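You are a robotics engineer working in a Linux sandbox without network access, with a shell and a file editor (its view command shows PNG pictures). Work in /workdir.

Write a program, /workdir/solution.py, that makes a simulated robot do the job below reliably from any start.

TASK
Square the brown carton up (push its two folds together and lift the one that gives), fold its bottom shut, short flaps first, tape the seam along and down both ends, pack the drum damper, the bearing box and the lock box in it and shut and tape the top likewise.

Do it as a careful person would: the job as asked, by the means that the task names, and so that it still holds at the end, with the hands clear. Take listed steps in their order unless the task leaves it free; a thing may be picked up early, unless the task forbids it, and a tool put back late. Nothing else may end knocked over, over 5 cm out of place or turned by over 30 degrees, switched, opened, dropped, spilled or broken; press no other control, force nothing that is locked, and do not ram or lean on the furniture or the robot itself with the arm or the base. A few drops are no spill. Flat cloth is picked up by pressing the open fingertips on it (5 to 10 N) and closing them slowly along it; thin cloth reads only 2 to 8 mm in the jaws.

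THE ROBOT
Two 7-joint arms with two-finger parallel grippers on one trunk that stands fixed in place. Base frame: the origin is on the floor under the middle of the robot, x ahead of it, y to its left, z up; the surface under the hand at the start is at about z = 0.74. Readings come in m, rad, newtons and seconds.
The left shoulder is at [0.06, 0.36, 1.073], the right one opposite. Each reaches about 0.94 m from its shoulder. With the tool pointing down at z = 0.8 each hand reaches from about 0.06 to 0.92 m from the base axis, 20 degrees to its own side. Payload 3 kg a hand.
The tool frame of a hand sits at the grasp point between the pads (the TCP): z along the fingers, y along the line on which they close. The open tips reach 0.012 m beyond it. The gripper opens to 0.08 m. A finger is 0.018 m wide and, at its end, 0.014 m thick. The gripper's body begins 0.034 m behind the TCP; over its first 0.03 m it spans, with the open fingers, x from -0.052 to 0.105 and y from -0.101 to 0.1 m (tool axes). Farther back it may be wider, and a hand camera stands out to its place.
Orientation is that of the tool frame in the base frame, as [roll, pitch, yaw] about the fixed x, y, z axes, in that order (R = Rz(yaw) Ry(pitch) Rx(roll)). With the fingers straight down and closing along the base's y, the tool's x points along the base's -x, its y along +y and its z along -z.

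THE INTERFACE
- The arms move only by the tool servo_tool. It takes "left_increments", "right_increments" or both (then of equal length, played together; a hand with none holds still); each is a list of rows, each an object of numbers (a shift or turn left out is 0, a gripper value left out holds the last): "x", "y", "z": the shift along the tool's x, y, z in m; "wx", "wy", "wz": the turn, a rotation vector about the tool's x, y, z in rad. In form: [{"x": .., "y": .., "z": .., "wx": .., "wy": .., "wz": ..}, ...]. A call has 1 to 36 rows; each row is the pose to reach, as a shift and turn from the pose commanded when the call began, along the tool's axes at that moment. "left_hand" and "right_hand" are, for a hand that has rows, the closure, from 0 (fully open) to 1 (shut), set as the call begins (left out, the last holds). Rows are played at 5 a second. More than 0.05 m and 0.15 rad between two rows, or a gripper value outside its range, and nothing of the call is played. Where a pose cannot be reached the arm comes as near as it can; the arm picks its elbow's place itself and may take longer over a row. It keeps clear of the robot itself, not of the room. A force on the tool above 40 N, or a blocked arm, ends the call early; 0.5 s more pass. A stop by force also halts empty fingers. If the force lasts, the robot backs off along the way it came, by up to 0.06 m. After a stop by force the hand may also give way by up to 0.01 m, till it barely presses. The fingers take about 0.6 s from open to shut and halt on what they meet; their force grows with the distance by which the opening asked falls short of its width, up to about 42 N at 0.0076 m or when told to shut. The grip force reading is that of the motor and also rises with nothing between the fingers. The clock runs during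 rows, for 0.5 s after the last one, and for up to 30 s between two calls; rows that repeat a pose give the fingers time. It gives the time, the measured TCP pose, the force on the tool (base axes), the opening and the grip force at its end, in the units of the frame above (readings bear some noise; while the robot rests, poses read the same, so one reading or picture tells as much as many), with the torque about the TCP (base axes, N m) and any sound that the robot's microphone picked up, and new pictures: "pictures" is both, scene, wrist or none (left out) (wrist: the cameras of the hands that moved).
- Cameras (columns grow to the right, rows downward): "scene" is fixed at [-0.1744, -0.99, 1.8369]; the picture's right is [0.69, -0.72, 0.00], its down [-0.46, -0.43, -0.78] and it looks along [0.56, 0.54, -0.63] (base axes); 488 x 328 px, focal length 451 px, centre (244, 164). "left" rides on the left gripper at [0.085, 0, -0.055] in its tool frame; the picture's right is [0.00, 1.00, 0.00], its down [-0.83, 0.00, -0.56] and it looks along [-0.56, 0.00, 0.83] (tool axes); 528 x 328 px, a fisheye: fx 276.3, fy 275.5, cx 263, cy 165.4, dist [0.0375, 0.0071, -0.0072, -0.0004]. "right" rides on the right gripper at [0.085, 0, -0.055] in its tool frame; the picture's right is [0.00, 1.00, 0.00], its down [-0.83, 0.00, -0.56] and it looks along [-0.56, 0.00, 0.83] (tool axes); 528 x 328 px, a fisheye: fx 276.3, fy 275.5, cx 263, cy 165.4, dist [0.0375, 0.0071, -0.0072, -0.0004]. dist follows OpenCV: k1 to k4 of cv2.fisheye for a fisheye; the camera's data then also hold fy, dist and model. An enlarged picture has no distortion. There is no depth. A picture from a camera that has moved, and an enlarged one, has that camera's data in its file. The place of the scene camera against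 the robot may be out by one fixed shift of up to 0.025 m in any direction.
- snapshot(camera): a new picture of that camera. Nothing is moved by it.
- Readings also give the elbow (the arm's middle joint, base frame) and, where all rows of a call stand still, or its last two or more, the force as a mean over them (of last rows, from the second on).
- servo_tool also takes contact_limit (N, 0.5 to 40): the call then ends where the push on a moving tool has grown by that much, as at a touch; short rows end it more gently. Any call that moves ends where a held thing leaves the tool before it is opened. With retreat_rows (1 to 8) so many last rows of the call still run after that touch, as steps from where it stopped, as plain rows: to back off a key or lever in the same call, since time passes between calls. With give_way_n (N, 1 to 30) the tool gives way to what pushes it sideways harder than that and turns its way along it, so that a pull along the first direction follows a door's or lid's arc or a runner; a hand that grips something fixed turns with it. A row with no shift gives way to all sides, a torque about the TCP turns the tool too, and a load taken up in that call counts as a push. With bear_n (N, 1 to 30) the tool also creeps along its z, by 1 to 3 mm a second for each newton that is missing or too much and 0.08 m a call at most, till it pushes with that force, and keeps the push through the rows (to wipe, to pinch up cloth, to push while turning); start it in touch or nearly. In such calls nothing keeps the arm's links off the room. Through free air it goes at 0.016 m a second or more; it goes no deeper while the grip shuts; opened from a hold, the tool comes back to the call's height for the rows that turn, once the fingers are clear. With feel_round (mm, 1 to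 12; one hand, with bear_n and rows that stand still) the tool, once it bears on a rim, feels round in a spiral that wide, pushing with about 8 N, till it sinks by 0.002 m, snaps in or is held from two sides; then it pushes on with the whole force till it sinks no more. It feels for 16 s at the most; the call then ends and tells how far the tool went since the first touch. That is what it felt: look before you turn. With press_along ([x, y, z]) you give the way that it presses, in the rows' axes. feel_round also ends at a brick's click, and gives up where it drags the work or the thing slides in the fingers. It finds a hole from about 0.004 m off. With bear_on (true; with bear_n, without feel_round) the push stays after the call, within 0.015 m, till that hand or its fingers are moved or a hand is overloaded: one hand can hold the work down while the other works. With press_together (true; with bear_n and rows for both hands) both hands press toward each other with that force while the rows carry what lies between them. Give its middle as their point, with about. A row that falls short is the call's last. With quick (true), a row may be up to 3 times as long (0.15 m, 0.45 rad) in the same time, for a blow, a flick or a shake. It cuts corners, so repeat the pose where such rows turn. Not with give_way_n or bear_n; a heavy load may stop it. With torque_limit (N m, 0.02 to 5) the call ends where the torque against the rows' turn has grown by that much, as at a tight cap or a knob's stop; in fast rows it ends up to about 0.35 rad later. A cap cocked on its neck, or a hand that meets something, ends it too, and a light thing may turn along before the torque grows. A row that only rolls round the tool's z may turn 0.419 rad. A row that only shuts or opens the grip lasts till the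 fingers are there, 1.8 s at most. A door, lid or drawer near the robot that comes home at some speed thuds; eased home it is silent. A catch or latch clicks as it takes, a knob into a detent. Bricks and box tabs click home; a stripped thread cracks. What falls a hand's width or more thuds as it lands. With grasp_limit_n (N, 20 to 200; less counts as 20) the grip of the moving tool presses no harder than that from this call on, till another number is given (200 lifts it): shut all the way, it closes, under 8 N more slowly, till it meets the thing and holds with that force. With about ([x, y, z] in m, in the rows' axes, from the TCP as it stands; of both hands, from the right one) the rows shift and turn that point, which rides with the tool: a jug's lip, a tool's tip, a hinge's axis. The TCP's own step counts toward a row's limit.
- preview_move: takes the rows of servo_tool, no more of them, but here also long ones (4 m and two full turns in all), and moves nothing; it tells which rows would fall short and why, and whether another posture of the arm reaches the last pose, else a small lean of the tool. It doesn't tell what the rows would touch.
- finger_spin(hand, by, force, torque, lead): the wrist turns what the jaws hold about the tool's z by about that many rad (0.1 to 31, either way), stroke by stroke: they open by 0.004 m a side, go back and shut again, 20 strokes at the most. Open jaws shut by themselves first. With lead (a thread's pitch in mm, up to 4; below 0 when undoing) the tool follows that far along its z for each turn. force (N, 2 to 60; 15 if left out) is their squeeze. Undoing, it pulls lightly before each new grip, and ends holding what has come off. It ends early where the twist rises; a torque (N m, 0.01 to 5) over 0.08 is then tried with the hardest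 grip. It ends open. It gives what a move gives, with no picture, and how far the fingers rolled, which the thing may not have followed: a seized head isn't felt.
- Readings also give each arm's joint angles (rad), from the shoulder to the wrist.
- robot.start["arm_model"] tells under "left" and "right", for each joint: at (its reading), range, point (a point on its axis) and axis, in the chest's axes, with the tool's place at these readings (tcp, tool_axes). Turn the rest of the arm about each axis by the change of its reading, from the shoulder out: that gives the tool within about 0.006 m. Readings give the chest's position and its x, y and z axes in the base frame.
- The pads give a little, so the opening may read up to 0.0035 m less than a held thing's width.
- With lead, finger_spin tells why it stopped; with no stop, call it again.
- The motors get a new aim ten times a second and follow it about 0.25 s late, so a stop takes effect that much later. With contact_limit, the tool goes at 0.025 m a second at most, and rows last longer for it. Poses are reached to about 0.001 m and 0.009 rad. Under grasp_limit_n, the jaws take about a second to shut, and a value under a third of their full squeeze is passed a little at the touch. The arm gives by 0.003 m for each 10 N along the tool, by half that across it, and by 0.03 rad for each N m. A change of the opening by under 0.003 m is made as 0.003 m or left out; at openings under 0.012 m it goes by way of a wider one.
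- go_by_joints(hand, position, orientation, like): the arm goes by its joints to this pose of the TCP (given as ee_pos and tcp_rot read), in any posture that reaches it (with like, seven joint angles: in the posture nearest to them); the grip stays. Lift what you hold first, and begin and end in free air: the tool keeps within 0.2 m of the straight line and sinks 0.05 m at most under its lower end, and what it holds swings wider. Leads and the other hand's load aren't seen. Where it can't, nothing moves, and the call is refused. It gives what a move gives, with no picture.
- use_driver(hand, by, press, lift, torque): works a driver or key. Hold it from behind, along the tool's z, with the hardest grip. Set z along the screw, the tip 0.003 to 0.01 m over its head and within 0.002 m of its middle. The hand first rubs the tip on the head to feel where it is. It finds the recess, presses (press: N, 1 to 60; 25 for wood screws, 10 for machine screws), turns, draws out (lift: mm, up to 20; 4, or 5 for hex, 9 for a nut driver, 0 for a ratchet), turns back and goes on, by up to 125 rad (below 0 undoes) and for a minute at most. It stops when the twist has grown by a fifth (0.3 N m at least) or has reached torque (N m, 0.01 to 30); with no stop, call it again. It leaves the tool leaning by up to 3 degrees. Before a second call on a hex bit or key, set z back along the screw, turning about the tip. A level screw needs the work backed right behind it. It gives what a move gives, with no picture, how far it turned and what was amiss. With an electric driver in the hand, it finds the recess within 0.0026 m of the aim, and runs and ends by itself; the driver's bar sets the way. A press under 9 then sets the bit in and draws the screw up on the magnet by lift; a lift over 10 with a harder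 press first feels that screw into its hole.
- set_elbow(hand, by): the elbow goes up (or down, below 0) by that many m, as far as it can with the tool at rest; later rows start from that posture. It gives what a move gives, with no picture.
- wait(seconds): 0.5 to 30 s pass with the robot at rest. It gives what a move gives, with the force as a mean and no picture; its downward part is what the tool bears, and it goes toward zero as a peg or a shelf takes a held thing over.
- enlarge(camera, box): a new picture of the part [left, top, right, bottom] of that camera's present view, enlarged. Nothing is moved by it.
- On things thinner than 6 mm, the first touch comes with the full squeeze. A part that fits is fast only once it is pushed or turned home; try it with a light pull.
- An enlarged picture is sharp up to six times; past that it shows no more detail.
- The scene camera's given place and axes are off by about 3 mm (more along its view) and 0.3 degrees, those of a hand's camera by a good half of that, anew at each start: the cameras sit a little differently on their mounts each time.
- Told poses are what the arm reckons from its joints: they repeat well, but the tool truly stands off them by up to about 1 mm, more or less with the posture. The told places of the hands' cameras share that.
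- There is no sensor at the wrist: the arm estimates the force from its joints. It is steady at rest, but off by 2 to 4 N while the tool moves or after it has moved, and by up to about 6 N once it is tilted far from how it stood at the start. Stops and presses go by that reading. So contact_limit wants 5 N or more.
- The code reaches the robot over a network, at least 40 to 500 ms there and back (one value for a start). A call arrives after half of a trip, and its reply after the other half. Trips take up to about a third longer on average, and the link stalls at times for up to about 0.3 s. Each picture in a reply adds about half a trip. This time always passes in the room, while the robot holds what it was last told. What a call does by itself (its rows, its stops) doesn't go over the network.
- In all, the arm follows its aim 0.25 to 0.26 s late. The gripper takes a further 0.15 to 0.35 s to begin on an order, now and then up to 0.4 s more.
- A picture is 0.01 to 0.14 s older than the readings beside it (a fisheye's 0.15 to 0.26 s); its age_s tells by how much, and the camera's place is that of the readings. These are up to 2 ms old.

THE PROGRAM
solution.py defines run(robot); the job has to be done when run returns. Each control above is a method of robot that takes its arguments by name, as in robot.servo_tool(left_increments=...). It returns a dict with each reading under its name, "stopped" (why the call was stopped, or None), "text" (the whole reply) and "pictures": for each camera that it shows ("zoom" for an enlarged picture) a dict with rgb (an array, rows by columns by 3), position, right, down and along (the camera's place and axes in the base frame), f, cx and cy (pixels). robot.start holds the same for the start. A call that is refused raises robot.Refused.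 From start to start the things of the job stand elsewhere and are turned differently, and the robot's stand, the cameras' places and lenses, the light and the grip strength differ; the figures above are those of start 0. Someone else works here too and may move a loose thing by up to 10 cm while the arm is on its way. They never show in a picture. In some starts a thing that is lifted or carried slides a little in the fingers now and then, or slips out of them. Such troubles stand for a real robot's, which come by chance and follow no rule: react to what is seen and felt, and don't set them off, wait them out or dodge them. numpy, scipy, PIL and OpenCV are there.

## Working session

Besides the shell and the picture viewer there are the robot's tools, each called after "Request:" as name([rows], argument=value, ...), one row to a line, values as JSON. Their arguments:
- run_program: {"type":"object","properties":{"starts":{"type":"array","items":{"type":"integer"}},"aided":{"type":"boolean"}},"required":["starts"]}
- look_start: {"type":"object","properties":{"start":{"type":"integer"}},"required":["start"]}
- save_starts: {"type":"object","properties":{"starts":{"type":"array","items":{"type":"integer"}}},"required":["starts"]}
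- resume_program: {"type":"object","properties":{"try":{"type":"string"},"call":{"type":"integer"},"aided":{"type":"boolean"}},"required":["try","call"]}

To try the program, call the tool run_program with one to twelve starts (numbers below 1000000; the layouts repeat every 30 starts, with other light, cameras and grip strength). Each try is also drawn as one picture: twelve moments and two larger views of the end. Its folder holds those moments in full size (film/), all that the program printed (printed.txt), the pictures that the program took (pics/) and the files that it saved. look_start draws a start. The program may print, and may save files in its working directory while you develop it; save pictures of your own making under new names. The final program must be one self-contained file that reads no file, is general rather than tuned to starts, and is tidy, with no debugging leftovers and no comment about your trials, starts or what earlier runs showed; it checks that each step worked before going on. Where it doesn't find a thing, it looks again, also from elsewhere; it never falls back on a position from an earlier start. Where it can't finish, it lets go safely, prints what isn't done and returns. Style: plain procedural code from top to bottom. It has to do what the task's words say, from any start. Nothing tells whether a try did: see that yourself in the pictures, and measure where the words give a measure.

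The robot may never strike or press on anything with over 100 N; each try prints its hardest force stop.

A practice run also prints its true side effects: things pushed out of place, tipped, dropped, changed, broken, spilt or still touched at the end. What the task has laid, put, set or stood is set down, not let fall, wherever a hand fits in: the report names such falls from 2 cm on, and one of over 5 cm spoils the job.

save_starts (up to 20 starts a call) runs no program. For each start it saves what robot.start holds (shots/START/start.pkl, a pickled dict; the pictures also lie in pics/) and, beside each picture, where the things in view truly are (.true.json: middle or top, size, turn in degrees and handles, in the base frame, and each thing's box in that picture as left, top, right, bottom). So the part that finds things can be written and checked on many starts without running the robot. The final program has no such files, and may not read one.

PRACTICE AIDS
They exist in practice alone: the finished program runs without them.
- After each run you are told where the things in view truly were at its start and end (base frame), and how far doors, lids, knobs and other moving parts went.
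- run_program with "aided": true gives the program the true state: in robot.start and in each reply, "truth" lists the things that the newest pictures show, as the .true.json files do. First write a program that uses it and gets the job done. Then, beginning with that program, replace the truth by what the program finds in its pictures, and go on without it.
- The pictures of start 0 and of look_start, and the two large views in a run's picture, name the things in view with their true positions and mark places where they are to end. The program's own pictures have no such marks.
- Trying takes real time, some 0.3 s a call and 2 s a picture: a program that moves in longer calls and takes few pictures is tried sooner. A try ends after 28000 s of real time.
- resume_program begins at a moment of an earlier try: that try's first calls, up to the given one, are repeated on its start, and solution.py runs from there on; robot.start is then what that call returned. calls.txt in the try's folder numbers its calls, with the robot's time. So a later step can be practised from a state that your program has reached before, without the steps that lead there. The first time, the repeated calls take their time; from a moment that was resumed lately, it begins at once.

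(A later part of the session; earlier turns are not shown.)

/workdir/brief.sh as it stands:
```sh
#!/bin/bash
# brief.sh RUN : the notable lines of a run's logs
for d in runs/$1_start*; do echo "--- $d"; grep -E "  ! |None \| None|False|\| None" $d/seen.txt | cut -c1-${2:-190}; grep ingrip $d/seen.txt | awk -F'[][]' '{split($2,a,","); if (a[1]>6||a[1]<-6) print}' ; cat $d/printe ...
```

Request:
run_program(starts=[35,32,38,39,41,48,36,42], aided=true)

```text
start 35: the program ran to its end; ended at 797 s after 342 calls; force stops 0; side effects: drum damper was let fall 2 cm into its place; bearing box was let fall 4 cm into its place; lock box was let fall 2 cm into its place; picture: runs/055_start35/film.png
truly, at the start (base frame, m): brown carton middle [0.701, -0.161, 0.742], turned -85.0 degrees; drum damper middle [0.727, 0.02, 0.753], turned -15.0 degrees; brown carton inside top [0.656, -0.165, 0.818], turned -85.0 degrees; bearing box middle [0.594, 0.165, 0.752], turned -99.0 degrees; lock box middle [0.716, 0.246, 0.759], turned 17.0 degrees; brown carton back bottom flap middle [0.626, -0.318, 0.751], turned to 0.0 degrees (shut 90.0, open 0.0); brown carton back wall middle [0.714, -0.31, 0.751], turned to 178.0 degrees (shut 90.0, open 0.0); brown carton front bottom flap middle [0.612, -0.169, 0.742], turned to 0.0 degrees (shut 90.0, open 0.0); brown carton left bottom flap middle [0.614, -0.138, 0.748], turned to 0.0 degrees (shut 90.0, open 0.0); brown carton left wall middle [0.698, -0.131, 0.748], turned to 2.0 degrees (shut 90.0, open 0.0); brown carton back top flap middle [0.803, -0.303, 0.751], turned to 0.0 degrees (shut 90.0, open 0.0); red tape gun middle [0.769, -0.51, 0.769], turned 25.0 degrees; brown carton front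 top flap middle [0.789, -0.153, 0.742], turned to 0.0 degrees (shut 90.0, open 0.0); brown carton left top flap middle [0.783, -0.124, 0.748], turned to 0.0 degrees (shut 90.0, open 0.0)
truly, at the end (base frame, m): brown carton middle [0.659, -0.008, 0.792], turned -1.0 degrees; brown carton back top flap middle [0.661, -0.124, 0.843], turned to 90.1 degrees (shut 90.0, open 0.0); brown carton front top flap middle [0.658, -0.046, 0.843], turned to 90.2 degrees (shut 90.0, open 0.0); brown carton left top flap middle [0.591, -0.083, 0.839], turned to 89.9 degrees (shut 90.0, open 0.0); brown carton back wall middle [0.661, -0.162, 0.792], turned to 91.6 degrees (shut 90.0, open 0.0); brown carton right top flap middle [0.728, -0.086, 0.839], turned to 89.9 degrees (shut 90.0, open 0.0); brown carton left wall middle [0.553, -0.084, 0.792], turned to 88.4 degrees (shut 90.0, open 0.0); brown carton right wall middle [0.767, -0.086, 0.792], turned to 88.4 degrees (shut 90.0, open 0.0); red tape gun middle [0.77, -0.506, 0.769], turned 26.0 degrees
truly, parts that move: brown carton back bottom flap turns from 90 (shut) to 0 (open) degrees: 0 at the start, -0.1 to 90.3 on the way, 90 at the end; brown carton back wall turns from 90 (shut) to 0 (open) degrees: 178 at the start, 45 to 178 on the way, 91.6 at the end; brown carton front bottom flap turns from 90 (shut) to 0 (open) degrees: 0 at the start, 0 to 90.3 on the way, 90 at the end; brown carton left bottom flap turns from 90 (shut) to 0 (open) degrees: 0 at the start, 0 to 119.1 on the way, 89.7 at the end; brown carton left wall turns from 90 (shut) to 0 (open) degrees: 2 at the start, 2 to 135 on the way, 88.4 at the end; brown carton back top flap turns from 90 (shut) to 0 (open) degrees: 0 at the start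, -133.5 to 90.3 on the way, 90.1 at the end; brown carton front top flap turns from 90 (shut) to 0 (open) degrees: 0 at the start, -128 to 90.3 on the way, 90.2 at the end; brown carton left top flap turns from 90 (shut) to 0 (open) degrees: 0 at the start, 0 to 90 on the way, 89.9 at the end
The carton is packed and taped at the bottom and the top.

start 32: the program ran to its end; ended at 561 s after 297 calls; force stops 0; side effects: bearing box was let fall 4 cm into its place; lock box was let fall 2 cm into its place; picture: runs/055_start32/film.png
truly, at the start (base frame, m): brown carton middle [0.671, -0.129, 0.742], turned -80.0 degrees; drum damper middle [0.714, 0.029, 0.753], turned 2.0 degrees; brown carton inside top [0.627, -0.137, 0.818], turned -80.0 degrees; bearing box middle [0.663, 0.214, 0.752], turned -69.0 degrees; lock box middle [0.836, 0.126, 0.759], turned -9.0 degrees; brown carton front bottom flap middle [0.583, -0.145, 0.742], turned to 0.0 degrees (shut 90.0, open 0.0); brown carton left bottom flap middle [0.582, -0.115, 0.748], turned to 0.0 degrees (shut 90.0, open 0.0); brown carton back bottom flap middle [0.611, -0.292, 0.751], turned to 0.0 degrees (shut 90.0, open 0.0); brown carton right bottom flap middle [0.62, -0.321, 0.744], turned to -0.0 degrees (shut 90.0, open 0.0); brown carton left wall middle [0.665, -0.099, 0.748], turned to 2.0 degrees (shut 90.0, open 0.0); brown carton back wall middle [0.698, -0.276, 0.751], turned to 178.0 degrees (shut 90.0, open 0.0); brown carton right wall middle [0.703, -0.306, 0.744], turned to 2.0 degrees (shut 90.0, open 0.0); brown carton left top flap middle [0.749, -0.084, 0.748], turned to 0.0 degrees (shut 90.0, open 0.0); brown carton front top flap middle [0.758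, -0.113, 0.742], turned to 0.0 degrees (shut 90.0, open 0.0); brown carton back top flap middle [0.785, -0.26, 0.751], turned to 0.0 degrees (shut 90.0, open 0.0); brown carton right top flap middle [0.787, -0.291, 0.744], turned to -0.0 degrees (shut 90.0, open 0.0)
truly, at the end (base frame, m): brown carton middle [0.653, -0.003, 0.792], turned -1.0 degrees; drum damper middle [0.658, -0.114, 0.761], turned -9.0 degrees; brown carton inside top [0.652, -0.08, 0.748], turned -1.0 degrees; bearing box middle [0.717, -0.07, 0.759], turned 89.0 degrees; lock box middle [0.67, 0.403, 0.785], turned -17.0 degrees; brown carton back top flap middle [0.655, -0.193, 0.856], turned to -70.4 degrees (shut 90.0, open 0.0); brown carton left top flap middle [0.548, -0.079, 0.877], turned to 0.4 degrees (shut 90.0, open 0.0); brown carton right top flap middle [0.761, -0.082, 0.877], turned to 0.0 degrees (shut 90.0, open 0.0); brown carton back wall middle [0.656, -0.157, 0.792], turned to 92.1 degrees (shut 90.0, open 0.0); brown carton left wall middle [0.548, -0.079, 0.792], turned to 87.9 degrees (shut 90.0, open 0.0); brown carton front top flap middle [0.654, 0.033, 0.855], turned to -72.4 degrees (shut 90.0, open 0.0); brown carton right wall middle [0.761, -0.082, 0.792], turned to 87.9 degrees (shut 90.0, open 0.0)
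truly, parts that move: brown carton front bottom flap turns from 90 (shut) to 0 (open) degrees: 0 at the start, 0 to 90.3 on the way, 90.1 at the end; brown carton left bottom flap turns from 90 (shut) to 0 (open) degrees: 0 at the start, 0 to 116.5 on the way, 89.8 at the end; brown carton back bottom flap turns from 90 (shut) to 0 (open) degrees: 0 at the start, -0.1 to 90.2 on the way, 90 at the end; brown carton right bottom flap turns from 90 (shut) to 0 (open) degrees: -0 at the start, -0 to 118 on the way, 89.8 at the end; brown carton left wall turns from 90 (shut) to 0 (open) degrees: 2 at the start, 2 to 135 on the way, 87.9 at the end; brown carton back wall turns from 90 (shut) to 0 (open) degrees: 178 at the start, 45 to 178 on the way, 92.1 at the end; brown carton right wall turns from 90 (shut) to 0 (open) degrees: 2 at the start, 2 to 135 on the way, 87.9 at the end; brown carton left top flap turns from 90 (shut) to 0 (open) degrees: 0 at the start, 0 to 0.4 on the way, 0.4 at the end
Stopped: the lock box could not be packed. Not done: packing the lock box; folding the top shut; taping the top.

start 38: the program ran to its end; ended at 697 s after 345 calls; force stops 0; side effects: drum damper was let fall 3 cm into its place; bearing box was let fall 3 cm into its place; picture: runs/055_start38/film.png
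truly, at the start (base frame, m): brown carton middle [0.707, -0.172, 0.742], turned -88.0 degrees; drum damper middle [0.737, 0.04, 0.753], turned -4.0 degrees; brown carton inside top [0.663, -0.173, 0.818], turned -88.0 degrees; bearing box middle [0.603, 0.171, 0.752], turned -49.0 degrees; lock box middle [0.724, 0.192, 0.759], turned -20.0 degrees; brown carton back bottom flap middle [0.623, -0.325, 0.751], turned to 0.0 degrees (shut 90.0, open 0.0); brown carton front bottom flap middle [0.618, -0.175, 0.742], turned to 0.0 degrees (shut 90.0, open 0.0); brown carton right bottom flap middle [0.628, -0.355, 0.744], turned to -0.0 degrees (shut 90.0, open 0.0); brown carton left bottom flap middle [0.622, -0.145, 0.748], turned to 0.0 degrees (shut 90.0, open 0.0); brown carton back wall middle [0.712, -0.322, 0.751], turned to 178.0 degrees (shut 90.0, open 0.0); brown carton right wall middle [0.713, -0.352, 0.744], turned to 2.0 degrees (shut 90.0, open 0.0); brown carton left wall middle [0.706, -0.142, 0.748], turned to 2.0 degrees (shut 90.0, open 0.0); brown carton back top flap middle [0.8, -0.319, 0.751], turned to 0.0 degrees (shut 90.0, open 0.0)
truly, at the end (base frame, m): brown carton middle [0.662, -0.005, 0.792], turned -2.0 degrees; brown carton back top flap middle [0.662, -0.12, 0.843], turned to 89.7 degrees (shut 90.0, open 0.0); brown carton front top flap middle [0.661, -0.043, 0.843], turned to 90.0 degrees (shut 90.0, open 0.0); brown carton left top flap middle [0.592, -0.079, 0.839], turned to 89.7 degrees (shut 90.0, open 0.0); brown carton back wall middle [0.66, -0.158, 0.792], turned to 91.3 degrees (shut 90.0, open 0.0); brown carton right top flap middle [0.73, -0.084, 0.839], turned to 89.7 degrees (shut 90.0, open 0.0);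 brown carton left wall middle [0.554, -0.079, 0.792], turned to 88.7 degrees (shut 90.0, open 0.0); brown carton right wall middle [0.768, -0.085, 0.792], turned to 88.7 degrees (shut 90.0, open 0.0)
truly, parts that move: brown carton back bottom flap turns from 90 (shut) to 0 (open) degrees: 0 at the start, -0.4 to 90.2 on the way, 90 at the end; brown carton front bottom flap turns from 90 (shut) to 0 (open) degrees: 0 at the start, 0 to 90.3 on the way, 90 at the end; brown carton right bottom flap turns from 90 (shut) to 0 (open) degrees: -0 at the start, -0 to 117.3 on the way, 89.7 at the end; brown carton left bottom flap turns from 90 (shut) to 0 (open) degrees: 0 at the start, 0 to 116.7 on the way, 89.7 at the end; brown carton back wall turns from 90 (shut) to 0 (open) degrees: 178 at the start, 45 to 178 on the way, 91.3 at the end; brown carton right wall turns from 90 (shut) to 0 (open) degrees: 2 at the start, 2 to 135 on the way, 88.7 at the end; brown carton left wall turns from 90 (shut) to 0 (open) degrees: 2 at the start, 2 to 135 on the way, 88.7 at the end; brown carton back top flap turns from 90 (shut) to 0 (open) degrees: 0 at the start, -128.7 to 89.9 on the way, 89.7 at the end
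The carton is packed and taped at the bottom and the top.

start 39: the program ran to its end; ended at 735 s after 346 calls; force stops 0; side effects: drum damper was let fall 3 cm into its place; bearing box was let fall 3 cm into its place; lock box was let fall 2 cm into its place; picture: runs/055_start39/film.png
truly, at the start (base frame, m): brown carton middle [0.706, -0.126, 0.742], turned -93.0 degrees; drum damper middle [0.781, 0.052, 0.753], turned 9.0 degrees; brown carton inside top [0.661, -0.124, 0.818], turned -93.0 degrees; bearing box middle [0.628, 0.182, 0.752], turned -91.0 degrees; lock box middle [0.726, 0.237, 0.759], turned -10.0 degrees; brown carton back bottom flap middle [0.61, -0.272, 0.751], turned to 0.0 degrees (shut 90.0, open 0.0); brown carton back wall middle [0.699, -0.276, 0.751], turned to 178.0 degrees (shut 90.0, open 0.0); brown carton front bottom flap middle [0.617, -0.122, 0.742], turned to 0.0 degrees (shut 90.0, open 0.0); brown carton back top flap middle [0.788, -0.28, 0.751], turned to 0.0 degrees (shut 90.0, open 0.0); brown carton left bottom flap middle [0.622, -0.092, 0.748], turned to 0.0 degrees (shut 90.0, open 0.0); brown carton left wall middle [0.707, -0.096, 0.748], turned to 2.0 degrees (shut 90.0, open 0.0); brown carton front top flap middle [0.794, -0.13, 0.742], turned to 0.0 degrees (shut 90.0, open 0.0); brown carton left top flap middle [0.792, -0.1, 0.748], turned to 0.0 degrees (shut 90.0, open 0.0); red tape gun middle [0.79, -0.542, 0.769], turned -11.0 degrees
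truly, at the end (base frame, m): brown carton middle [0.657, -0.004, 0.792], turned -1.0 degrees; brown carton back top flap middle [0.658, -0.12, 0.843], turned to 90.1 degrees (shut 90.0, open 0.0); brown carton front top flap middle [0.656, -0.042, 0.843], turned to 90.2 degrees (shut 90.0, open 0.0); brown carton left top flap middle [0.588, -0.078, 0.839], turned to 89.9 degrees (shut 90.0, open 0.0); brown carton back wall middle [0.657, -0.158, 0.792], turned to 91.5 degrees (shut 90.0, open 0.0); brown carton right top flap middle [0.726, -0.084, 0.839], turned to 89.9 degrees (shut 90.0, open 0.0); brown carton left wall middle [0.55, -0.078, 0.792], turned to 88.5 degrees (shut 90.0, open 0.0); brown carton right wall middle [0.764, -0.084, 0.792], turned to 88.5 degrees (shut 90.0, open 0.0)
truly, parts that move: brown carton back bottom flap turns from 90 (shut) to 0 (open) degrees: 0 at the start, -0.2 to 90.3 on the way, 90 at the end; brown carton back wall turns from 90 (shut) to 0 (open) degrees: 178 at the start, 45 to 178 on the way, 91.5 at the end; brown carton front bottom flap turns from 90 (shut) to 0 (open) degrees: 0 at the start, 0 to 90.3 on the way, 90 at the end; brown carton back top flap turns from 90 (shut) to 0 (open) degrees: 0 at the start, -128.6 to 90.3 on the way, 90.1 at the end; brown carton left bottom flap turns from 90 (shut) to 0 (open) degrees: 0 at the start, 0 to 118.8 on the way, 89.7 at the end; brown carton left wall turns from 90 (shut) to 0 (open) degrees: 2 at the start, 2 to 135 on the way, 88.5 at the end; brown carton front top flap turns from 90 (shut) to 0 (open) degrees: 0 at the start, -130.5 to 90.3 on the way, 90.2 at the end; brown carton left top flap turns from 90 (shut) to 0 (open) degrees: 0 at the start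, 0 to 90 on the way, 89.9 at the end
The carton is packed and taped at the bottom and the top.

start 41: the program ran to its end; ended at 233 s after 116 calls; force stops 1, the hardest at 46 N; side effects: none; picture: runs/055_start41/film.png
truly, at the start (base frame, m): drum damper middle [0.785, 0.017, 0.753], turned -6.0 degrees; brown carton inside top [0.675, -0.143, 0.818], turned -111.0 degrees; bearing box middle [0.704, 0.188, 0.752], turned -74.0 degrees; lock box middle [0.861, 0.111, 0.759], turned -16.0 degrees; brown carton back bottom flap middle [0.581, -0.268, 0.751], turned to 0.0 degrees (shut 90.0, open 0.0); brown carton right bottom flap middle [0.574, -0.298, 0.744], turned to -0.0 degrees (shut 90.0, open 0.0); brown carton back wall middle [0.664, -0.299, 0.751], turned to 178.0 degrees (shut 90.0, open 0.0); brown carton front bottom flap middle [0.634, -0.128, 0.742], turned to 0.0 degrees (shut 90.0, open 0.0); brown carton back top flap middle [0.747, -0.331, 0.751], turned to 0.0 degrees (shut 90.0, open 0.0); brown carton left bottom flap middle [0.648, -0.101, 0.748], turned to 0.0 degrees (shut 90.0, open 0.0); brown carton left wall middle [0.728, -0.131, 0.748], turned to 2.0 degrees (shut 90.0, open 0.0); brown carton front top flap middle [0.8, -0.19, 0.742], turned to 0.0 degrees (shut 90.0, open 0.0); brown carton left top flap middle [0.807, -0.161, 0.748], turned to 0.0 degrees (shut 90.0, open 0.0)
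truly, at the end (base frame, m): brown carton middle [0.656, -0.018, 0.866], turned 179.0 degrees; drum damper middle [0.72, 0.302, 0.753], turned 0.0 degrees; bearing box middle [0.719, 0.213, 0.752], turned -90.0 degrees; lock box middle [0.72, 0.393, 0.759], turned -1.0 degrees; brown carton back bottom flap middle [0.651, -0.164, 0.954], turned to 11.1 degrees (shut 90.0, open 0.0); brown carton front bottom flap middle [0.655, -0.046, 0.943], turned to 47.7 degrees (shut 90.0, open 0.0); brown carton left bottom flap middle [0.722, -0.095, 0.915], turned to 87.7 degrees (shut 90.0, open 0.0); brown carton right bottom flap middle [0.585, -0.094, 0.916], turned to 85.8 degrees (shut 90.0, open 0.0); brown carton left wall middle [0.76, -0.096, 0.866], turned to 88.9 degrees (shut 90.0, open 0.0); brown carton back wall middle [0.651, -0.171, 0.866], turned to 91.1 degrees (shut 90.0, open 0.0); brown carton right wall middle [0.546, -0.093, 0.866], turned to 88.9 degrees (shut 90.0, open 0.0); brown carton front top flap middle [0.656, -0.017, 0.778], turned to -0.7 degrees (shut 90.0, open 0.0); brown carton back top flap middle [0.651, -0.168, 0.778], turned to 4.7 degrees (shut 90.0, open 0.0); brown carton right top flap middle [0.546, -0.093, 0.781], turned to -0.1 degrees (shut 90.0, open 0.0)
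truly, parts that move: brown carton back bottom flap turns from 90 (shut) to 0 (open) degrees: 0 at the start, -0.1 to 11.1 on the way, 11.1 at the end; brown carton right bottom flap turns from 90 (shut) to 0 (open) degrees: -0 at the start, -0 to 117.2 on the way, 85.8 at the end; brown carton back wall turns from 90 (shut) to 0 (open) degrees: 178 at the start, 45 to 178 on the way, 91.1 at the end; brown carton front bottom flap turns from 90 (shut) to 0 (open) degrees: 0 at the start, 0 to 85 on the way, 47.7 at the end; brown carton back top flap turns from 90 (shut) to 0 (open) degrees: 0 at the start, 0 to 4.7 on the way, 4.7 at the end; brown carton left bottom flap turns from 90 (shut) to 0 (open) degrees: 0 at the start, 0 to 120.9 on the way, 87.7 at the end; brown carton left wall turns from 90 (shut) to 0 (open) degrees: 2 at the start, 2 to 135 on the way, 88.9 at the end; brown carton front top flap turns from 90 (shut) to 0 (open) degrees: 0 at the start, -0.7 to 2.5 on the way, -0.7 at the end
Stopped: a hand was held up (stopped in row 24 (right hand): the force on the tool passed its limit at 46 N (the readings are from after the stop); the commanded pose is now the measured one). Not done: folding the bottom shut; taping the bottom; turning the carton upright; spreading the top flaps; packing the drum damper; packing the bearing box; packing the lock box; folding the top shut; taping the top.

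start 48: the program ran to its end; ended at 728 s after 355 calls; force stops 0; side effects: drum damper was let fall 3 cm into its place; bearing box was let fall 3 cm into its place; picture: runs/055_start48/film.png
truly, at the start (base frame, m): brown carton middle [0.71, -0.168, 0.742], turned -97.0 degrees; drum damper middle [0.752, 0.07, 0.753], turned -37.0 degrees; brown carton inside top [0.666, -0.162, 0.818], turned -97.0 degrees; bearing box middle [0.597, 0.061, 0.752], turned -100.0 degrees; lock box middle [0.749, 0.206, 0.759], turned -23.0 degrees; brown carton back bottom flap middle [0.602, -0.305, 0.751], turned to 0.0 degrees (shut 90.0, open 0.0); brown carton right bottom flap middle [0.602, -0.335, 0.744], turned to -0.0 degrees (shut 90.0, open 0.0); brown carton front bottom flap middle [0.622, -0.156, 0.742], turned to 0.0 degrees (shut 90.0, open 0.0); brown carton back wall middle [0.69, -0.316, 0.751], turned to 178.0 degrees (shut 90.0, open 0.0); brown carton left bottom flap middle [0.63, -0.127, 0.748], turned to 0.0 degrees (shut 90.0, open 0.0); brown carton right wall middle [0.686, -0.346, 0.744], turned to 2.0 degrees (shut 90.0, open 0.0); brown carton left wall middle [0.714, -0.138, 0.748], turned to 2.0 degrees (shut 90.0, open 0.0); brown carton back top flap middle [0.778, -0.328, 0.751], turned to 0.0 degrees (shut 90.0, open 0.0); brown carton front top flap middle [0.798, -0.179, 0.742], turned to 0.0 degrees (shut 90.0, open 0.0); brown carton left top flap middle [0.798, -0.149, 0.748], turned to 0.0 degrees (shut 90.0, open 0.0)
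truly, at the end (base frame, m): brown carton middle [0.658, -0.005, 0.792], turned -3.0 degrees; brown carton back top flap middle [0.657, -0.12, 0.843], turned to 90.0 degrees (shut 90.0, open 0.0); brown carton front top flap middle [0.656, -0.043, 0.843], turned to 90.2 degrees (shut 90.0, open 0.0); brown carton left top flap middle [0.588, -0.077, 0.839], turned to 89.9 degrees (shut 90.0, open 0.0); brown carton back wall middle [0.655, -0.158, 0.792], turned to 92.1 degrees (shut 90.0, open 0.0); brown carton right top flap middle [0.725, -0.086, 0.839], turned to 89.9 degrees (shut 90.0, open 0.0); brown carton left wall middle [0.55, -0.076, 0.792], turned to 87.9 degrees (shut 90.0, open 0.0); brown carton right wall middle [0.763, -0.087, 0.792], turned to 87.9 degrees (shut 90.0, open 0.0)
truly, parts that move: brown carton back bottom flap turns from 90 (shut) to 0 (open) degrees: 0 at the start, -0.2 to 90 on the way, 90 at the end; brown carton right bottom flap turns from 90 (shut) to 0 (open) degrees: -0 at the start, -0 to 117.5 on the way, 89.7 at the end; brown carton front bottom flap turns from 90 (shut) to 0 (open) degrees: 0 at the start, 0 to 90.1 on the way, 90 at the end; brown carton back wall turns from 90 (shut) to 0 (open) degrees: 178 at the start, 45 to 178 on the way, 92.1 at the end; brown carton left bottom flap turns from 90 (shut) to 0 (open) degrees: 0 at the start, 0 to 118.9 on the way, 89.7 at the end; brown carton right wall turns from 90 (shut) to 0 (open) degrees: 2 at the start, 2 to 135 on the way, 87.9 at the end; brown carton left wall turns from 90 (shut) to 0 (open) degrees: 2 at the start, 2 to 135 on the way, 87.9 at the end; brown carton back top flap turns from 90 (shut) to 0 (open) degrees: 0 at the start, -131.7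 to 90.3 on the way, 90 at the end
The carton is packed and taped at the bottom and the top.

start 36: the program ran to its end; ended at 1067 s after 493 calls; force stops 0; side effects: none; picture: runs/055_start36/film.png
truly, at the start (base frame, m): brown carton middle [0.693, -0.172, 0.742], turned -63.0 degrees; drum damper middle [0.761, 0.06, 0.753], turned -41.0 degrees; brown carton inside top [0.653, -0.192, 0.818], turned -63.0 degrees; bearing box middle [0.61, 0.147, 0.752], turned -84.0 degrees; lock box middle [0.791, 0.186, 0.759], turned -11.0 degrees; brown carton front bottom flap middle [0.613, -0.212, 0.742], turned to 0.0 degrees (shut 90.0, open 0.0); brown carton left bottom flap middle [0.603, -0.183, 0.748], turned to 0.0 degrees (shut 90.0, open 0.0); brown carton back bottom flap middle [0.68, -0.346, 0.751], turned to 0.0 degrees (shut 90.0, open 0.0); brown carton left wall middle [0.679, -0.145, 0.748], turned to 2.0 degrees (shut 90.0, open 0.0); brown carton back wall middle [0.759, -0.306, 0.751], turned to 178.0 degrees (shut 90.0, open 0.0); brown carton left top flap middle [0.755, -0.107, 0.748], turned to 0.0 degrees (shut 90.0, open 0.0); red tape gun middle [0.762, -0.5, 0.769], turned 6.0 degrees; brown carton front top flap middle [0.772, -0.132, 0.742], turned to 0.0 degrees (shut 90.0, open 0.0)
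truly, at the end (base frame, m): brown carton middle [0.685, 0.004, 0.866], turned -174.0 degrees; drum damper middle [0.712, 0.293, 0.753], turned 1.0 degrees; brown carton inside top [0.693, -0.073, 0.911], turned -174.0 degrees; bearing box middle [0.718, 0.383, 0.752], turned 180.0 degrees; lock box middle [0.791, 0.186, 0.759], turned -11.0 degrees; brown carton right bottom flap middle [0.622, -0.082, 0.913], turned to 89.7 degrees (shut 90.0, open 0.0); brown carton back bottom flap middle [0.691, -0.112, 0.918], turned to 89.1 degrees (shut 90.0, open 0.0); brown carton front bottom flap middle [0.689, -0.034, 0.917], turned to 89.5 degrees (shut 90.0, open 0.0); brown carton right wall middle [0.584, -0.084, 0.866], turned to 87.5 degrees (shut 90.0, open 0.0); brown carton left bottom flap middle [0.758, -0.064, 0.913], turned to 89.7 degrees (shut 90.0, open 0.0); brown carton back wall middle [0.695, -0.15, 0.866], turned to 92.5 degrees (shut 90.0, open 0.0); brown carton right top flap middle [0.584, -0.084, 0.782], turned to -0.0 degrees (shut 90.0, open 0.0); brown carton left wall middle [0.797, -0.062, 0.866], turned to 87.5 degrees (shut 90.0, open 0.0); brown carton back top flap middle [0.695, -0.149, 0.778], turned to 1.1 degrees (shut 90.0, open 0.0); brown carton front top flap middle [0.685, 0.003, 0.778], turned to 0.6 degrees (shut 90.0, open 0.0); red tape gun middle [0.762, -0.498, 0.769], turned 7.0 degrees
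truly, parts that move: brown carton front bottom flap turns from 90 (shut) to 0 (open) degrees: 0 at the start, 0 to 90 on the way, 89.5 at the end; brown carton left bottom flap turns from 90 (shut) to 0 (open) degrees: 0 at the start, 0 to 115.8 on the way, 89.7 at the end; brown carton back bottom flap turns from 90 (shut) to 0 (open) degrees: 0 at the start, -0.2 to 89.8 on the way, 89.1 at the end; brown carton left wall turns from 90 (shut) to 0 (open) degrees: 2 at the start, 2 to 135 on the way, 87.5 at the end; brown carton back wall turns from 90 (shut) to 0 (open) degrees: 178 at the start, 45 to 178 on the way, 92.5 at the end; brown carton left top flap turns from 90 (shut) to 0 (open) degrees: 0 at the start, 0 to 0 on the way, 0 at the end; brown carton front top flap turns from 90 (shut) to 0 (open) degrees: 0 at the start, 0 to 2.7 on the way, 0.6 at the end; brown carton back top flap turns from 90 (shut) to 0 (open) degrees: 0 at the start, 0 to 6.1 on the way, 1.1 at the end
Taping the bottom anew: the blade did not cut the tape.
Taping the bottom anew: the blade did not cut the tape.
Taping the bottom anew: the blade did not cut the tape.
Taping the bottom anew: the blade did not cut the tape.
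Taping the bottom anew: the blade did not cut the tape.
Stopped: the tape does not hold the bottom shut. Not done: taping the bottom; turning the carton upright; spreading the top flaps; packing the drum damper; packing the bearing box; packing the lock box; folding the top shut; taping the top.

start 42: the program ran to its end; ended at 678 s after 341 calls; force stops 0; side effects: drum damper was let fall 3 cm into its place; bearing box was let fall 3 cm into its place; picture: runs/055_start42/film.png
truly, at the start (base frame, m): brown carton middle [0.734, -0.173, 0.742], turned -83.0 degrees; drum damper middle [0.674, 0.031, 0.753], turned 7.0 degrees; brown carton inside top [0.69, -0.178, 0.818], turned -83.0 degrees; bearing box middle [0.631, 0.163, 0.752], turned -90.0 degrees; lock box middle [0.899, 0.088, 0.759], turned -24.0 degrees; brown carton back bottom flap middle [0.663, -0.332, 0.751], turned to 0.0 degrees (shut 90.0, open 0.0); brown carton right bottom flap middle [0.67, -0.362, 0.744], turned to -0.0 degrees (shut 90.0, open 0.0); brown carton back wall middle [0.751, -0.322, 0.751], turned to 178.0 degrees (shut 90.0, open 0.0); brown carton right wall middle [0.755, -0.352, 0.744], turned to 2.0 degrees (shut 90.0, open 0.0); brown carton front bottom flap middle [0.646, -0.183, 0.742], turned to 0.0 degrees (shut 90.0, open 0.0); brown carton left bottom flap middle [0.646, -0.153, 0.748], turned to 0.0 degrees (shut 90.0, open 0.0); brown carton left wall middle [0.731, -0.143, 0.748], turned to 2.0 degrees (shut 90.0, open 0.0); brown carton back top flap middle [0.84, -0.312, 0.751], turned to 0.0 degrees (shut 90.0, open 0.0); brown carton right top flap middle [0.839, -0.342, 0.744], turned to -0.0 degrees (shut 90.0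, open 0.0); red tape gun middle [0.773, -0.562, 0.769], turned -6.0 degrees; brown carton front top flap middle [0.822, -0.163, 0.742], turned to 0.0 degrees (shut 90.0, open 0.0)
truly, at the end (base frame, m): brown carton middle [0.66, -0.001, 0.792], turned -3.0 degrees; brown carton front top flap middle [0.658, -0.039, 0.843], turned to 90.2 degrees (shut 90.0, open 0.0); brown carton back top flap middle [0.655, -0.117, 0.843], turned to 90.0 degrees (shut 90.0, open 0.0); brown carton left top flap middle [0.588, -0.075, 0.839], turned to 89.9 degrees (shut 90.0, open 0.0); brown carton back wall middle [0.653, -0.155, 0.792], turned to 90.2 degrees (shut 90.0, open 0.0); brown carton right top flap middle [0.725, -0.081, 0.839], turned to 89.9 degrees (shut 90.0, open 0.0); brown carton left wall middle [0.55, -0.073, 0.792], turned to 89.8 degrees (shut 90.0, open 0.0)
truly, parts that move: brown carton back bottom flap turns from 90 (shut) to 0 (open) degrees: 0 at the start, -0.1 to 90.1 on the way, 90 at the end; brown carton right bottom flap turns from 90 (shut) to 0 (open) degrees: -0 at the start, -0 to 118 on the way, 89.7 at the end; brown carton back wall turns from 90 (shut) to 0 (open) degrees: 178 at the start, 45 to 178 on the way, 90.2 at the end; brown carton right wall turns from 90 (shut) to 0 (open) degrees: 2 at the start, 2 to 135 on the way, 89.8 at the end; brown carton front bottom flap turns from 90 (shut) to 0 (open) degrees: 0 at the start, 0 to 90.3 on the way, 90 at the end; brown carton left bottom flap turns from 90 (shut) to 0 (open) degrees: 0 at the start, 0 to 118.5 on the way, 89.7 at the end; brown carton left wall turns from 90 (shut) to 0 (open) degrees: 2 at the start, 2 to 135 on the way, 89.8 at the end; brown carton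 back top flap turns from 90 (shut) to 0 (open) degrees: 0 at the start, -132.1 to 90.2 on the way, 90 at the end
The carton is packed and taped at the bottom and the top.
```

```bash
cd /workdir; ./brief.sh 055 150 | grep -v "^The carton\|^Stopped\|^Taping"; echo; sed -n '/== folding the bottom/,$p' runs/055_start41/moves.txt | cut -c1-190; grep carton runs/055_start41/seen.txt | tail -3 | cut -c1-250
```

```text
--- runs/055_start32
  ! #246 ['lower_into_carton:1057', 'pack:1072'] stopped in row 6 (left hand): the held thing left the tool; the commanded pose is now the measured on
   inside #254 lock box False ([0.004, 0.481, -0.058], -17.0, 90) seen False
--- runs/055_start35
--- runs/055_start36
  ! #116 ['bring_gun:1196', 'tape_seam:1276'] stopped in row 14 (right hand): the arm was blocked; the commanded pose is now the measured one
  ! #478 ['bring_gun:1196', 'tape_seam:1276'] ['right hand out of reach, approached as far as the arm can: row 26 (row 26: the arm is stretched; short
  ! #482 ['withdraw_gun:1214', 'tape_seam:1277'] ['right hand out of reach, approached as far as the arm can: row 1 (row 1: the arm is stretched; shor
--- runs/055_start38
--- runs/055_start39
     ingrip #154 [57.0, 1.0, -14.0] mm grip 33
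--- runs/055_start41
  ! #113 ['fold_long_flap:986', 'fold_long_flaps:996'] stopped in row 24 (right hand): the force on the tool passed its limit at 46 N (the readings ar
--- runs/055_start42
--- runs/055_start48

== folding the bottom shut
#85 t170 crease_short_flaps:932 l [0.6133, 0.1093, 1.0274] F[1.0, -2.0, 3.0] w0.0000 r [0.6182, -0.2217, 1.0279] F[1.0, -1.0, -1.0] w0.0000
#86 t171 crease_short_flaps:933 l [0.614, 0.0813, 0.978] F[-1.0, -2.0, 1.0] w0.0000 r [0.6182, -0.1933, 0.9784] F[1.0, -1.0, -1.0] w0.0000
#87 t177 crease_short_flaps:934 l [0.6152, 0.0156, 0.9136] F[-0.0, 0.0, 8.0] w0.0000 r [0.618, -0.1272, 0.9159] F[1.0, -1.0, 4.0] w0.0000
#88 t178 crease_short_flaps:935 l [0.6148, 0.0249, 0.9492] F[1.0, -3.0, 1.0] w0.0000 r [0.6169, -0.1366, 0.9501] F[2.0, -0.0, -1.0] w0.0000
#89 t180 crease_short_flaps:936 l [0.6137, 0.0648, 1.0462] F[0.0, -2.0, -0.0] w0.0000 r [0.6172, -0.1774, 1.0472] F[-0.0, -0.0, -2.0] w0.0000
#90 t183 stand_by:552 l [0.6149, 0.1317, 1.0995] F[-0.0, -2.0, -0.0] w0.0799 r [0.6147, -0.2487, 1.1006] F[1.0, 2.0, -2.0] w0.0799
#94 t187 carry_by_flap:880 r [0.7198, -0.0538, 1.0317] F[-0.0, 1.0, -3.0] w0.0400
#95 t188 carry_by_flap:881 r [0.7206, -0.0537, 0.9816] F[1.0, 1.0, -2.0] w0.0400
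#96 t190 set_jaws:219 r [0.7207, -0.0539, 0.9815] F[1.0, 1.0, -3.0] w0.0032
#97 t195 carry_by_flap:883 r [0.6552, -0.1348, 0.9815] F[3.0, -1.0, -2.0] w0.0032
#98 t198 set_jaws:219 r [0.6553, -0.1348, 0.9816] F[3.0, -1.0, -2.0] w0.0403
#99 t199 carry_by_flap:885 r [0.6546, -0.1345, 1.0309] F[1.0, -0.0, -1.0] w0.0403
#100 t202 stand_by:552 l [0.6149, 0.1316, 1.0993] F[0.0, -1.0, 1.0] w0.0799 r [0.6144, -0.2481, 1.1012] F[0.0, 0.0, -3.0] w0.0799
#104 t206 shut_bottom:1014 r [0.6526, -0.098, 1.0286] F[0.0, 0.0, -1.0] w0.0799
#105 t207 shut_bottom:1015 r [0.6529, -0.0976, 0.9737] F[2.0, -0.0, -0.0] w0.0799
#106 t209 shut_bottom:1016 r [0.6533, -0.0978, 0.9291] F[0.0, 2.0, 2.0] w0.0799
#107 t211 fold_long_flap:984 l [0.6545, 0.0614, 1.0561] F[-1.0, -2.0, 1.0] w0.0641
#108 t212 fold_long_flap:985 l [0.654, 0.041, 1.0102] F[1.0, -2.0, 2.0] w0.0641
#109 t218 fold_long_flap:986 l [0.6545, -0.0203, 0.9375] F[2.0, -3.0, 10.0] w0.0641
#110 t220 lift_to:244 r [0.6522, -0.0976, 1.0479] F[1.0, 0.0, -0.0] w0.0799
#111 t222 fold_long_flap:984 r [0.7022, -0.1649, 1.0579] F[1.0, 0.0, -0.0] w0.0641
#112 t223 fold_long_flap:985 r [0.7029, -0.1451, 1.0122] F[0.0, -2.0, 0.0] w0.0641
#113 t228 fold_long_flap:986 r [0.705, -0.0919, 0.9628] F[1.0, 0.0, -2.0] w0.0641 stopped in row 24 (right hand): the force on the tool passed its limit at 46 N (the readings are from after 
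#114 t229 let_go:1301 l [0.6542, 0.0093, 0.9943] F[1.0, -2.0, 1.0] w0.0641 r [0.7047, -0.1221, 1.0199] F[1.0, -1.0, -1.0] w0.0641
#115 t231 lift_to:244 l [0.6544, 0.009, 1.0534] F[1.0, -2.0, 2.0] w0.0641 r [0.7042, -0.122, 1.0512] F[0.0, -0.0, -1.0] w0.0641
#116 t233 let_go:1311 l [0.6546, 0.0091, 1.0532] F[1.0, -2.0, 2.0] w0.0799 r [0.7043, -0.122, 1.0512] F[0.0, -1.0, -1.0] w0.0799
   carton #84 [0.646, -0.0578] yaw -0.5 shear -0.01 long [0.0, 0.0] dz -0.0002 tip 0.0 short [0.2, 0.1] other [0.5, 1.5, 0.0, -0.0] | SEEN [0.6462, -0.0559] yaw 0.9 shear 0.01 long [1.0, 3.0]
   carton #93 [0.6445, -0.0565] yaw -0.8 shear 0.01 long [0.0, 0.0] dz -0.0002 tip 0.0 short [66.9, 64.8] other [1.5, 0.8, 0.0, -0.0] | SEEN [0.6442, -0.0546] yaw 0.1 shear 0.04 long [2.0, 3.0]
   carton #103 [0.6527, -0.058] yaw 0.0 shear 0.02 long [0.0, -0.0] dz -0.0002 tip 0.0 short [66.8, 64.7] other [1.1, 0.6, 0.0, -0.0] | SEEN [0.6538, -0.0561] yaw -0.7 shear 0.00 long [-2.0, 5.0]
```

```bash
cd /workdir && grep -E "lay_tape|roll" runs/055_start36/moves.txt | head -34 | cut -c1-150; echo; grep -E "lay_tape|roll" runs/055_start42/moves.txt | head -28 | tail -9 | cut -c1-150; grep -E "carton #" runs/055_start36/seen.txt | tail -7 | cut -c1-250
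```

```text
#143 t286 roll:1229 r [0.7976, -0.069, 1.054] F[1.0, 0.0, -3.0] w0.0220
#144 t287 roll:1229 r [0.7938, -0.0692, 1.0538] F[2.0, -0.0, -2.0] w0.0220 heard: rip
#145 t289 roll:1229 r [0.7942, -0.0694, 1.0632] F[1.0, -1.0, -4.0] w0.0220
#146 t293 roll:1229 r [0.7927, -0.0687, 1.1119] F[-2.0, -1.0, -2.0] w0.0220 heard: rip, rip
#147 t295 roll:1229 r [0.7788, -0.0685, 1.1192] F[-2.0, 0.0, -0.0] w0.0220
#148 t296 roll:1229 r [0.7788, -0.0687, 1.1184] F[-2.0, 0.0, 5.0] w0.0220 heard: rip
#149 t297 roll:1229 r [0.7787, -0.0687, 1.1182] F[-2.0, -0.0, 5.0] w0.0220
#150 t299 roll:1229 r [0.7787, -0.0686, 1.1174] F[-2.0, -0.0, 6.0] w0.0220
#151 t301 roll:1229 r [0.7604, -0.0687, 1.1171] F[-1.0, -0.0, 8.0] w0.0220 heard: rip
#152 t303 roll:1229 r [0.7351, -0.068, 1.117] F[-1.0, 1.0, 6.0] w0.0220 heard: rip
#153 t306 roll:1229 r [0.7007, -0.0685, 1.1169] F[-1.0, 0.0, 8.0] w0.0220 heard: rip
#154 t308 lay_tape:1255 l [0.5664, 0.0125, 0.9829] F[0.0, -2.0, -2.0] w0.0518
#155 t312 lay_tape:1256 l [0.6784, -0.0103, 0.9579] F[2.0, -1.0, 0.0] w0.0639
#156 t314 lay_tape:1257 l [0.6787, -0.0104, 0.9342] F[2.0, 0.0, 1.0] w0.0639
#157 t319 roll:1229 r [0.5996, -0.0672, 1.1159] F[-1.0, -0.0, 10.0] w0.0220 heard: rip, rip, rip
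#158 t325 roll:1229 r [0.4801, -0.066, 1.0981] F[-2.0, -0.0, 8.0] w0.0220 heard: rip, rip, rip, rip
#159 t333 roll:1229 r [0.4002, -0.065, 1.0206] F[-4.0, -0.0, -0.0] w0.0220 Q4 [-0.19, -0.4, 0.68, 2.86, 2.24, 1.19, -0.45]
#160 t335 roll:1229 r [0.4021, -0.0651, 1.0018] F[-4.0, -1.0, -2.0] w0.0220 Q4 [-0.21, -0.31, 0.7, 2.85, 2.24, 1.19, -0.53]
#161 t337 roll:1229 r [0.4025, -0.0647, 0.9856] F[-3.0, 0.0, -3.0] w0.0220 Q4 [-0.23, -0.24, 0.7, 2.84, 2.25, 1.19, -0.6]
#162 t340 roll:1229 r [0.4443, -0.066, 1.0233] F[-4.0, -2.0, -2.0] w0.0220 Q4 [-0.24, -0.25, 0.65, 2.7, 2.02, 1.1, -0.1]
#163 t342 roll:1229 r [0.4565, -0.0661, 1.0295] F[-4.0, -1.0, -2.0] w0.0220 Q4 [-0.25, -0.23, 0.64, 2.66, 1.95, 1.09, 0.0]
#164 t344 roll:1229 r [0.4636, -0.0662, 1.0324] F[-4.0, -1.0, -2.0] w0.0220 Q4 [-0.25, -0.22, 0.63, 2.63, 1.92, 1.08, 0.05]
#213 t440 roll:1229 r [0.8111, -0.0739, 1.0518] F[2.0, 0.0, -2.0] w0.0220
#214 t441 roll:1229 r [0.8072, -0.0736, 1.0526] F[2.0, -1.0, -2.0] w0.0220
#215 t442 roll:1229 r [0.8033, -0.0736, 1.0522] F[1.0, -0.0, -2.0] w0.0220
#216 t444 roll:1229 r [0.7992, -0.0733, 1.0521] F[1.0, -1.0, -2.0] w0.0220
#217 t445 roll:1229 r [0.7954, -0.0734, 1.0618] F[1.0, 1.0, -3.0] w0.0220 heard: rip
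#218 t449 roll:1229 r [0.7945, -0.0732, 1.11] F[-2.0, -1.0, -3.0] w0.0220
#219 t451 roll:1229 r [0.7812, -0.0733, 1.1185] F[-1.0, -0.0, 2.0] w0.0220 heard: rip
#220 t452 roll:1229 r [0.7812, -0.0735, 1.1183] F[-0.0, -0.0, 9.0] w0.0220
#221 t454 roll:1229 r [0.7631, -0.074, 1.1185] F[-2.0, 1.0, 9.0] w0.0220 heard: rip
#222 t457 roll:1229 r [0.738, -0.0746, 1.1184] F[0.0, -2.0, 9.0] w0.0220 heard: rip
#223 t460 roll:1229 r [0.7028, -0.0744, 1.1185] F[-0.0, -0.0, 11.0] w0.0220 heard: rip
#224 t462 lay_tape:1255 l [0.5776, 0.0032, 0.9821] F[-1.0, -3.0, -1.0] w0.0518

#301 t593 roll:1229 r [0.7925, -0.0803, 0.9774] F[3.0, -4.0, -3.0] w0.0219 heard: rip
#302 t595 roll:1229 r [0.7928, -0.0805, 0.9867] F[3.0, -2.0, -4.0] w0.0219 heard: snap, rip
#303 t598 roll:1229 r [0.7918, -0.0796, 1.0354] F[-2.0, -2.0, -1.0] w0.0219 heard: rip, rip
#304 t600 roll:1229 r [0.7789, -0.079, 1.0426] F[-1.0, -2.0, -2.0] w0.0219
#305 t602 roll:1229 r [0.7789, -0.0791, 1.0422] F[-1.0, -3.0, 4.0] w0.0219 heard: rip
#306 t603 roll:1229 r [0.779, -0.0792, 1.0422] F[-1.0, -3.0, 4.0] w0.0219
#307 t604 roll:1229 r [0.779, -0.0794, 1.0416] F[-1.0, -3.0, 6.0] w0.0219
#308 t606 roll:1229 r [0.7602, -0.0798, 1.0418] F[-1.0, -3.0, 7.0] w0.0219 heard: rip
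#309 t608 roll:1229 r [0.735, -0.0794, 1.0417] F[0.0, -2.0, 9.0] w0.0219 heard: rip
   carton #81 [0.6432, -0.0665] yaw 0.1 shear 0.01 long [0.0, 0.0] dz -0.0002 tip 0.0 short [64.1, 65.3] other [0.9, 0.8, 0.0, -0.0] | SEEN [0.6438, -0.0657] yaw -0.2 shear -0.00 long [1.0, 3.0]
   carton #91 [0.657, -0.0671] yaw -0.3 shear 0.03 long [0.0, -0.0] dz -0.0002 tip 0.0 short [64.0, 65.2] other [0.9, 0.6, 0.0, -0.0] | SEEN [0.6582, -0.0671] yaw -0.5 shear 0.02 long [-3.0, 3.0]
   carton #183 [0.6692, -0.075] yaw 1.1 shear 0.04 long [90.0, 89.0] dz -0.0002 tip 0.0 short [89.7, 89.7] other [1.3, 1.4, 0.0, -0.0] | SEEN [0.6694, -0.0745] yaw 0.5 shear 0.04 long [82.0, 90.0]
   carton #253 [0.669, -0.0725] yaw 2.4 shear 0.04 long [90.0, 89.0] dz -0.0002 tip 0.0 short [89.7, 89.7] other [1.1, 0.6, 0.0, -0.0] | SEEN [0.669, -0.0719] yaw 1.8 shear 0.04 long [82.0, 86.0]
   carton #323 [0.6775, -0.0725] yaw 3.5 shear 0.04 long [90.0, 89.0] dz -0.0002 tip 0.0 short [89.7, 89.7] other [0.6, 0.8, 0.0, -0.0] | SEEN [0.6774, -0.0719] yaw 3.5 shear 0.04 long [84.0, 86.0]
   carton #391 [0.6765, -0.0716] yaw 4.8 shear 0.04 long [90.0, 89.0] dz -0.0002 tip 0.0 short [89.7, 89.7] other [0.8, 0.6, 0.0, -0.0] | SEEN [0.6762, -0.0707] yaw 4.3 shear 0.04 long [82.0, 86.0]
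   carton #458 [0.6865, -0.0705] yaw 6.3 shear 0.04 long [90.0, 90.0] dz -0.0002 tip 0.0 short [89.7, 89.7] other [0.7, 0.6, 0.0, -0.0] | SEEN [0.6856, -0.07] yaw 6.3 shear 0.04 long [82.0, 86.0]
```

```bash
cd /workdir && cat > v/tapestat.py <<'E'
import re,glob,sys,numpy as np
for d in sorted(sum([glob.glob('runs/%s_start*'%r) for r in sys.argv[1:]],[])):
    L=open(d+'/moves.txt').read().split('\n'); seen=open(d+'/seen.txt').read()
    cart=[(int(m[1]),float(m[2]),float(m[3])) for m in re.finditer(r'carton #(\d+) \[([-\d.]+), ([-\d.]+)\]',seen)]
    idx=[i for i,l in enumerate(L) if ' lay_tape:' in l]
    for k in range(0,len(idx)-2,3):
        F=lambda l: np.array(eval(re.search(r'F(\[.*?\])',l)[1])); P=lambda l: np.array(eval(re.search(r' [lr] (\[.*?\])',l)[1]))
        i=idx[k+2]; n=int(L[i].split()[0][1:]); j=i+1
        while ' roll:' in L[j]: j+=1
        b=[c for c in cart if c[0]<n][-1]; a=[c for c in cart if c[0]>n]; a=a[0] if a else b
        print(d[5:],'left dF',F(L[i])-F(L[i-1]),'z %.4f'%P(L[i])[2],'slid %+.0f %+.0f'%((a[1]-b[1])*1e3,(a[2]-b[2])*1e3),'|',' '.join('%.0f%s'%(F(l)[0],'S' if 'snap' in l else 'r' if 'rip' in l else '') for l in L[i+3:j]),'| x %.0f'%((P(L[i+4])[0]-b[1])*1e3) if j>i+4 else '')
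E
python3 v/tapestat.py 049 054 055
```

```text
049_start13 left dF [-2. -3.  8.] z 0.9334 slid +3 -5 | -3 -2 -4 -1 -6S | x -260
049_start19 left dF [-3.  0.  6.] z 0.9331 slid +1 -7 | -2 -0 -3 -2 -4S | x -260
049_start3 left dF [1. 1. 4.] z 0.9337 slid +1 -5 | 4 5 4 3 2S | x -266
049_start5 left dF [-3.  1.  8.] z 0.9340 slid +1 -1 | -4r -4 -2 -2 -4S | x -258
054_start14 left dF [-1.  1.  6.] z 0.9335 slid +0 -2 | -4r -2 -2 0 -2S | x -260
054_start14 left dF [-2.  1.  9.] z 0.8593 slid +5 -1 | -4r -2 -1r -1S | x -257
054_start15 left dF [-3. -1. 10.] z 0.9335 slid +3 -5 | -8r -6 -5r -4S | x -257
054_start15 left dF [-4.  0.  9.] z 0.8594 slid +3 -2 | -6r -4 -4 -2S -7S | x -258
054_start16 left dF [-1.  1.  7.] z 0.9335 slid +3 -6 | -5r -1 -2 -1 -5S | x -258
054_start16 left dF [-4. -1.  9.] z 0.8596 slid +10 -3 | -7r -3r -1S -2S | x -249
054_start17 left dF [ 0. -2.  8.] z 0.9327 slid +3 -3 | -3r -0 -0r 0S | x -257
054_start17 left dF [-2. -3.  7.] z 0.8584 slid +6 -1 | -2r 0 1r 1S | x -255
055_start32 left dF [1. 1. 8.] z 0.9340 slid +3 -2 | -4r -6 -4r -4 -6S | x -256
055_start35 left dF [-2.  0.  8.] z 0.9339 slid +2 -0 | -4r -4 -2r -1 -2S | x -259
055_start35 left dF [-2.  2.  8.] z 0.8598 slid +5 -1 | -6r -4r -3S -3S | x -255
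055_start36 left dF [0. 1. 1.] z 0.9342 slid +12 -8 | -4 -4 -3 -4 -4 -4 | x -255
055_start36 left dF [-1. -2.  1.] z 0.9345 slid -0 +3 | -5 -4 -4 -4 -3 -5 | x -267
055_start36 left dF [0. 0. 2.] z 0.9340 slid +8 +0 | -4 -5 -3 -3 -5 -3 | x -257
055_start36 left dF [-1. -2.  2.] z 0.9344 slid -1 +1 | -5 -4 -5 -3 -4 -4 | x -268
055_start36 left dF [ 0. -0.  2.] z 0.9344 slid +10 +1 | -4 -4 -5 -4 -5 -4 | x -255
055_start38 left dF [ 1. -1.  7.] z 0.9335 slid +3 -2 | -3r 0 0 1 -3S | x -257
055_start38 left dF [-1.  0.  7.] z 0.8596 slid +7 -3 | -5r 0 1r 1S | x -253
055_start39 left dF [0. 0. 7.] z 0.9339 slid +1 -1 | -5r -5r -6 -3S | x -258
055_start39 left dF [-2.  0.  9.] z 0.8598 slid +3 +0 | -8r -5 -6 -4S | x -256
055_start42 left dF [ 0. -1.  4.] z 0.9335 slid +0 -8 | -5 -7r -6 -4S | x -260
055_start42 left dF [-3.  1.  7.] z 0.8592 slid +2 +1 | -8r -5 -6 -4S | x -258
055_start48 left dF [-2.  0.  8.] z 0.9338 slid +1 -8 | -3 -4 -3 -3 -5S | x -261
055_start48 left dF [-1. -1.  9.] z 0.8598 slid +5 -2 | -5r -4 -4 -3S | x -255
```

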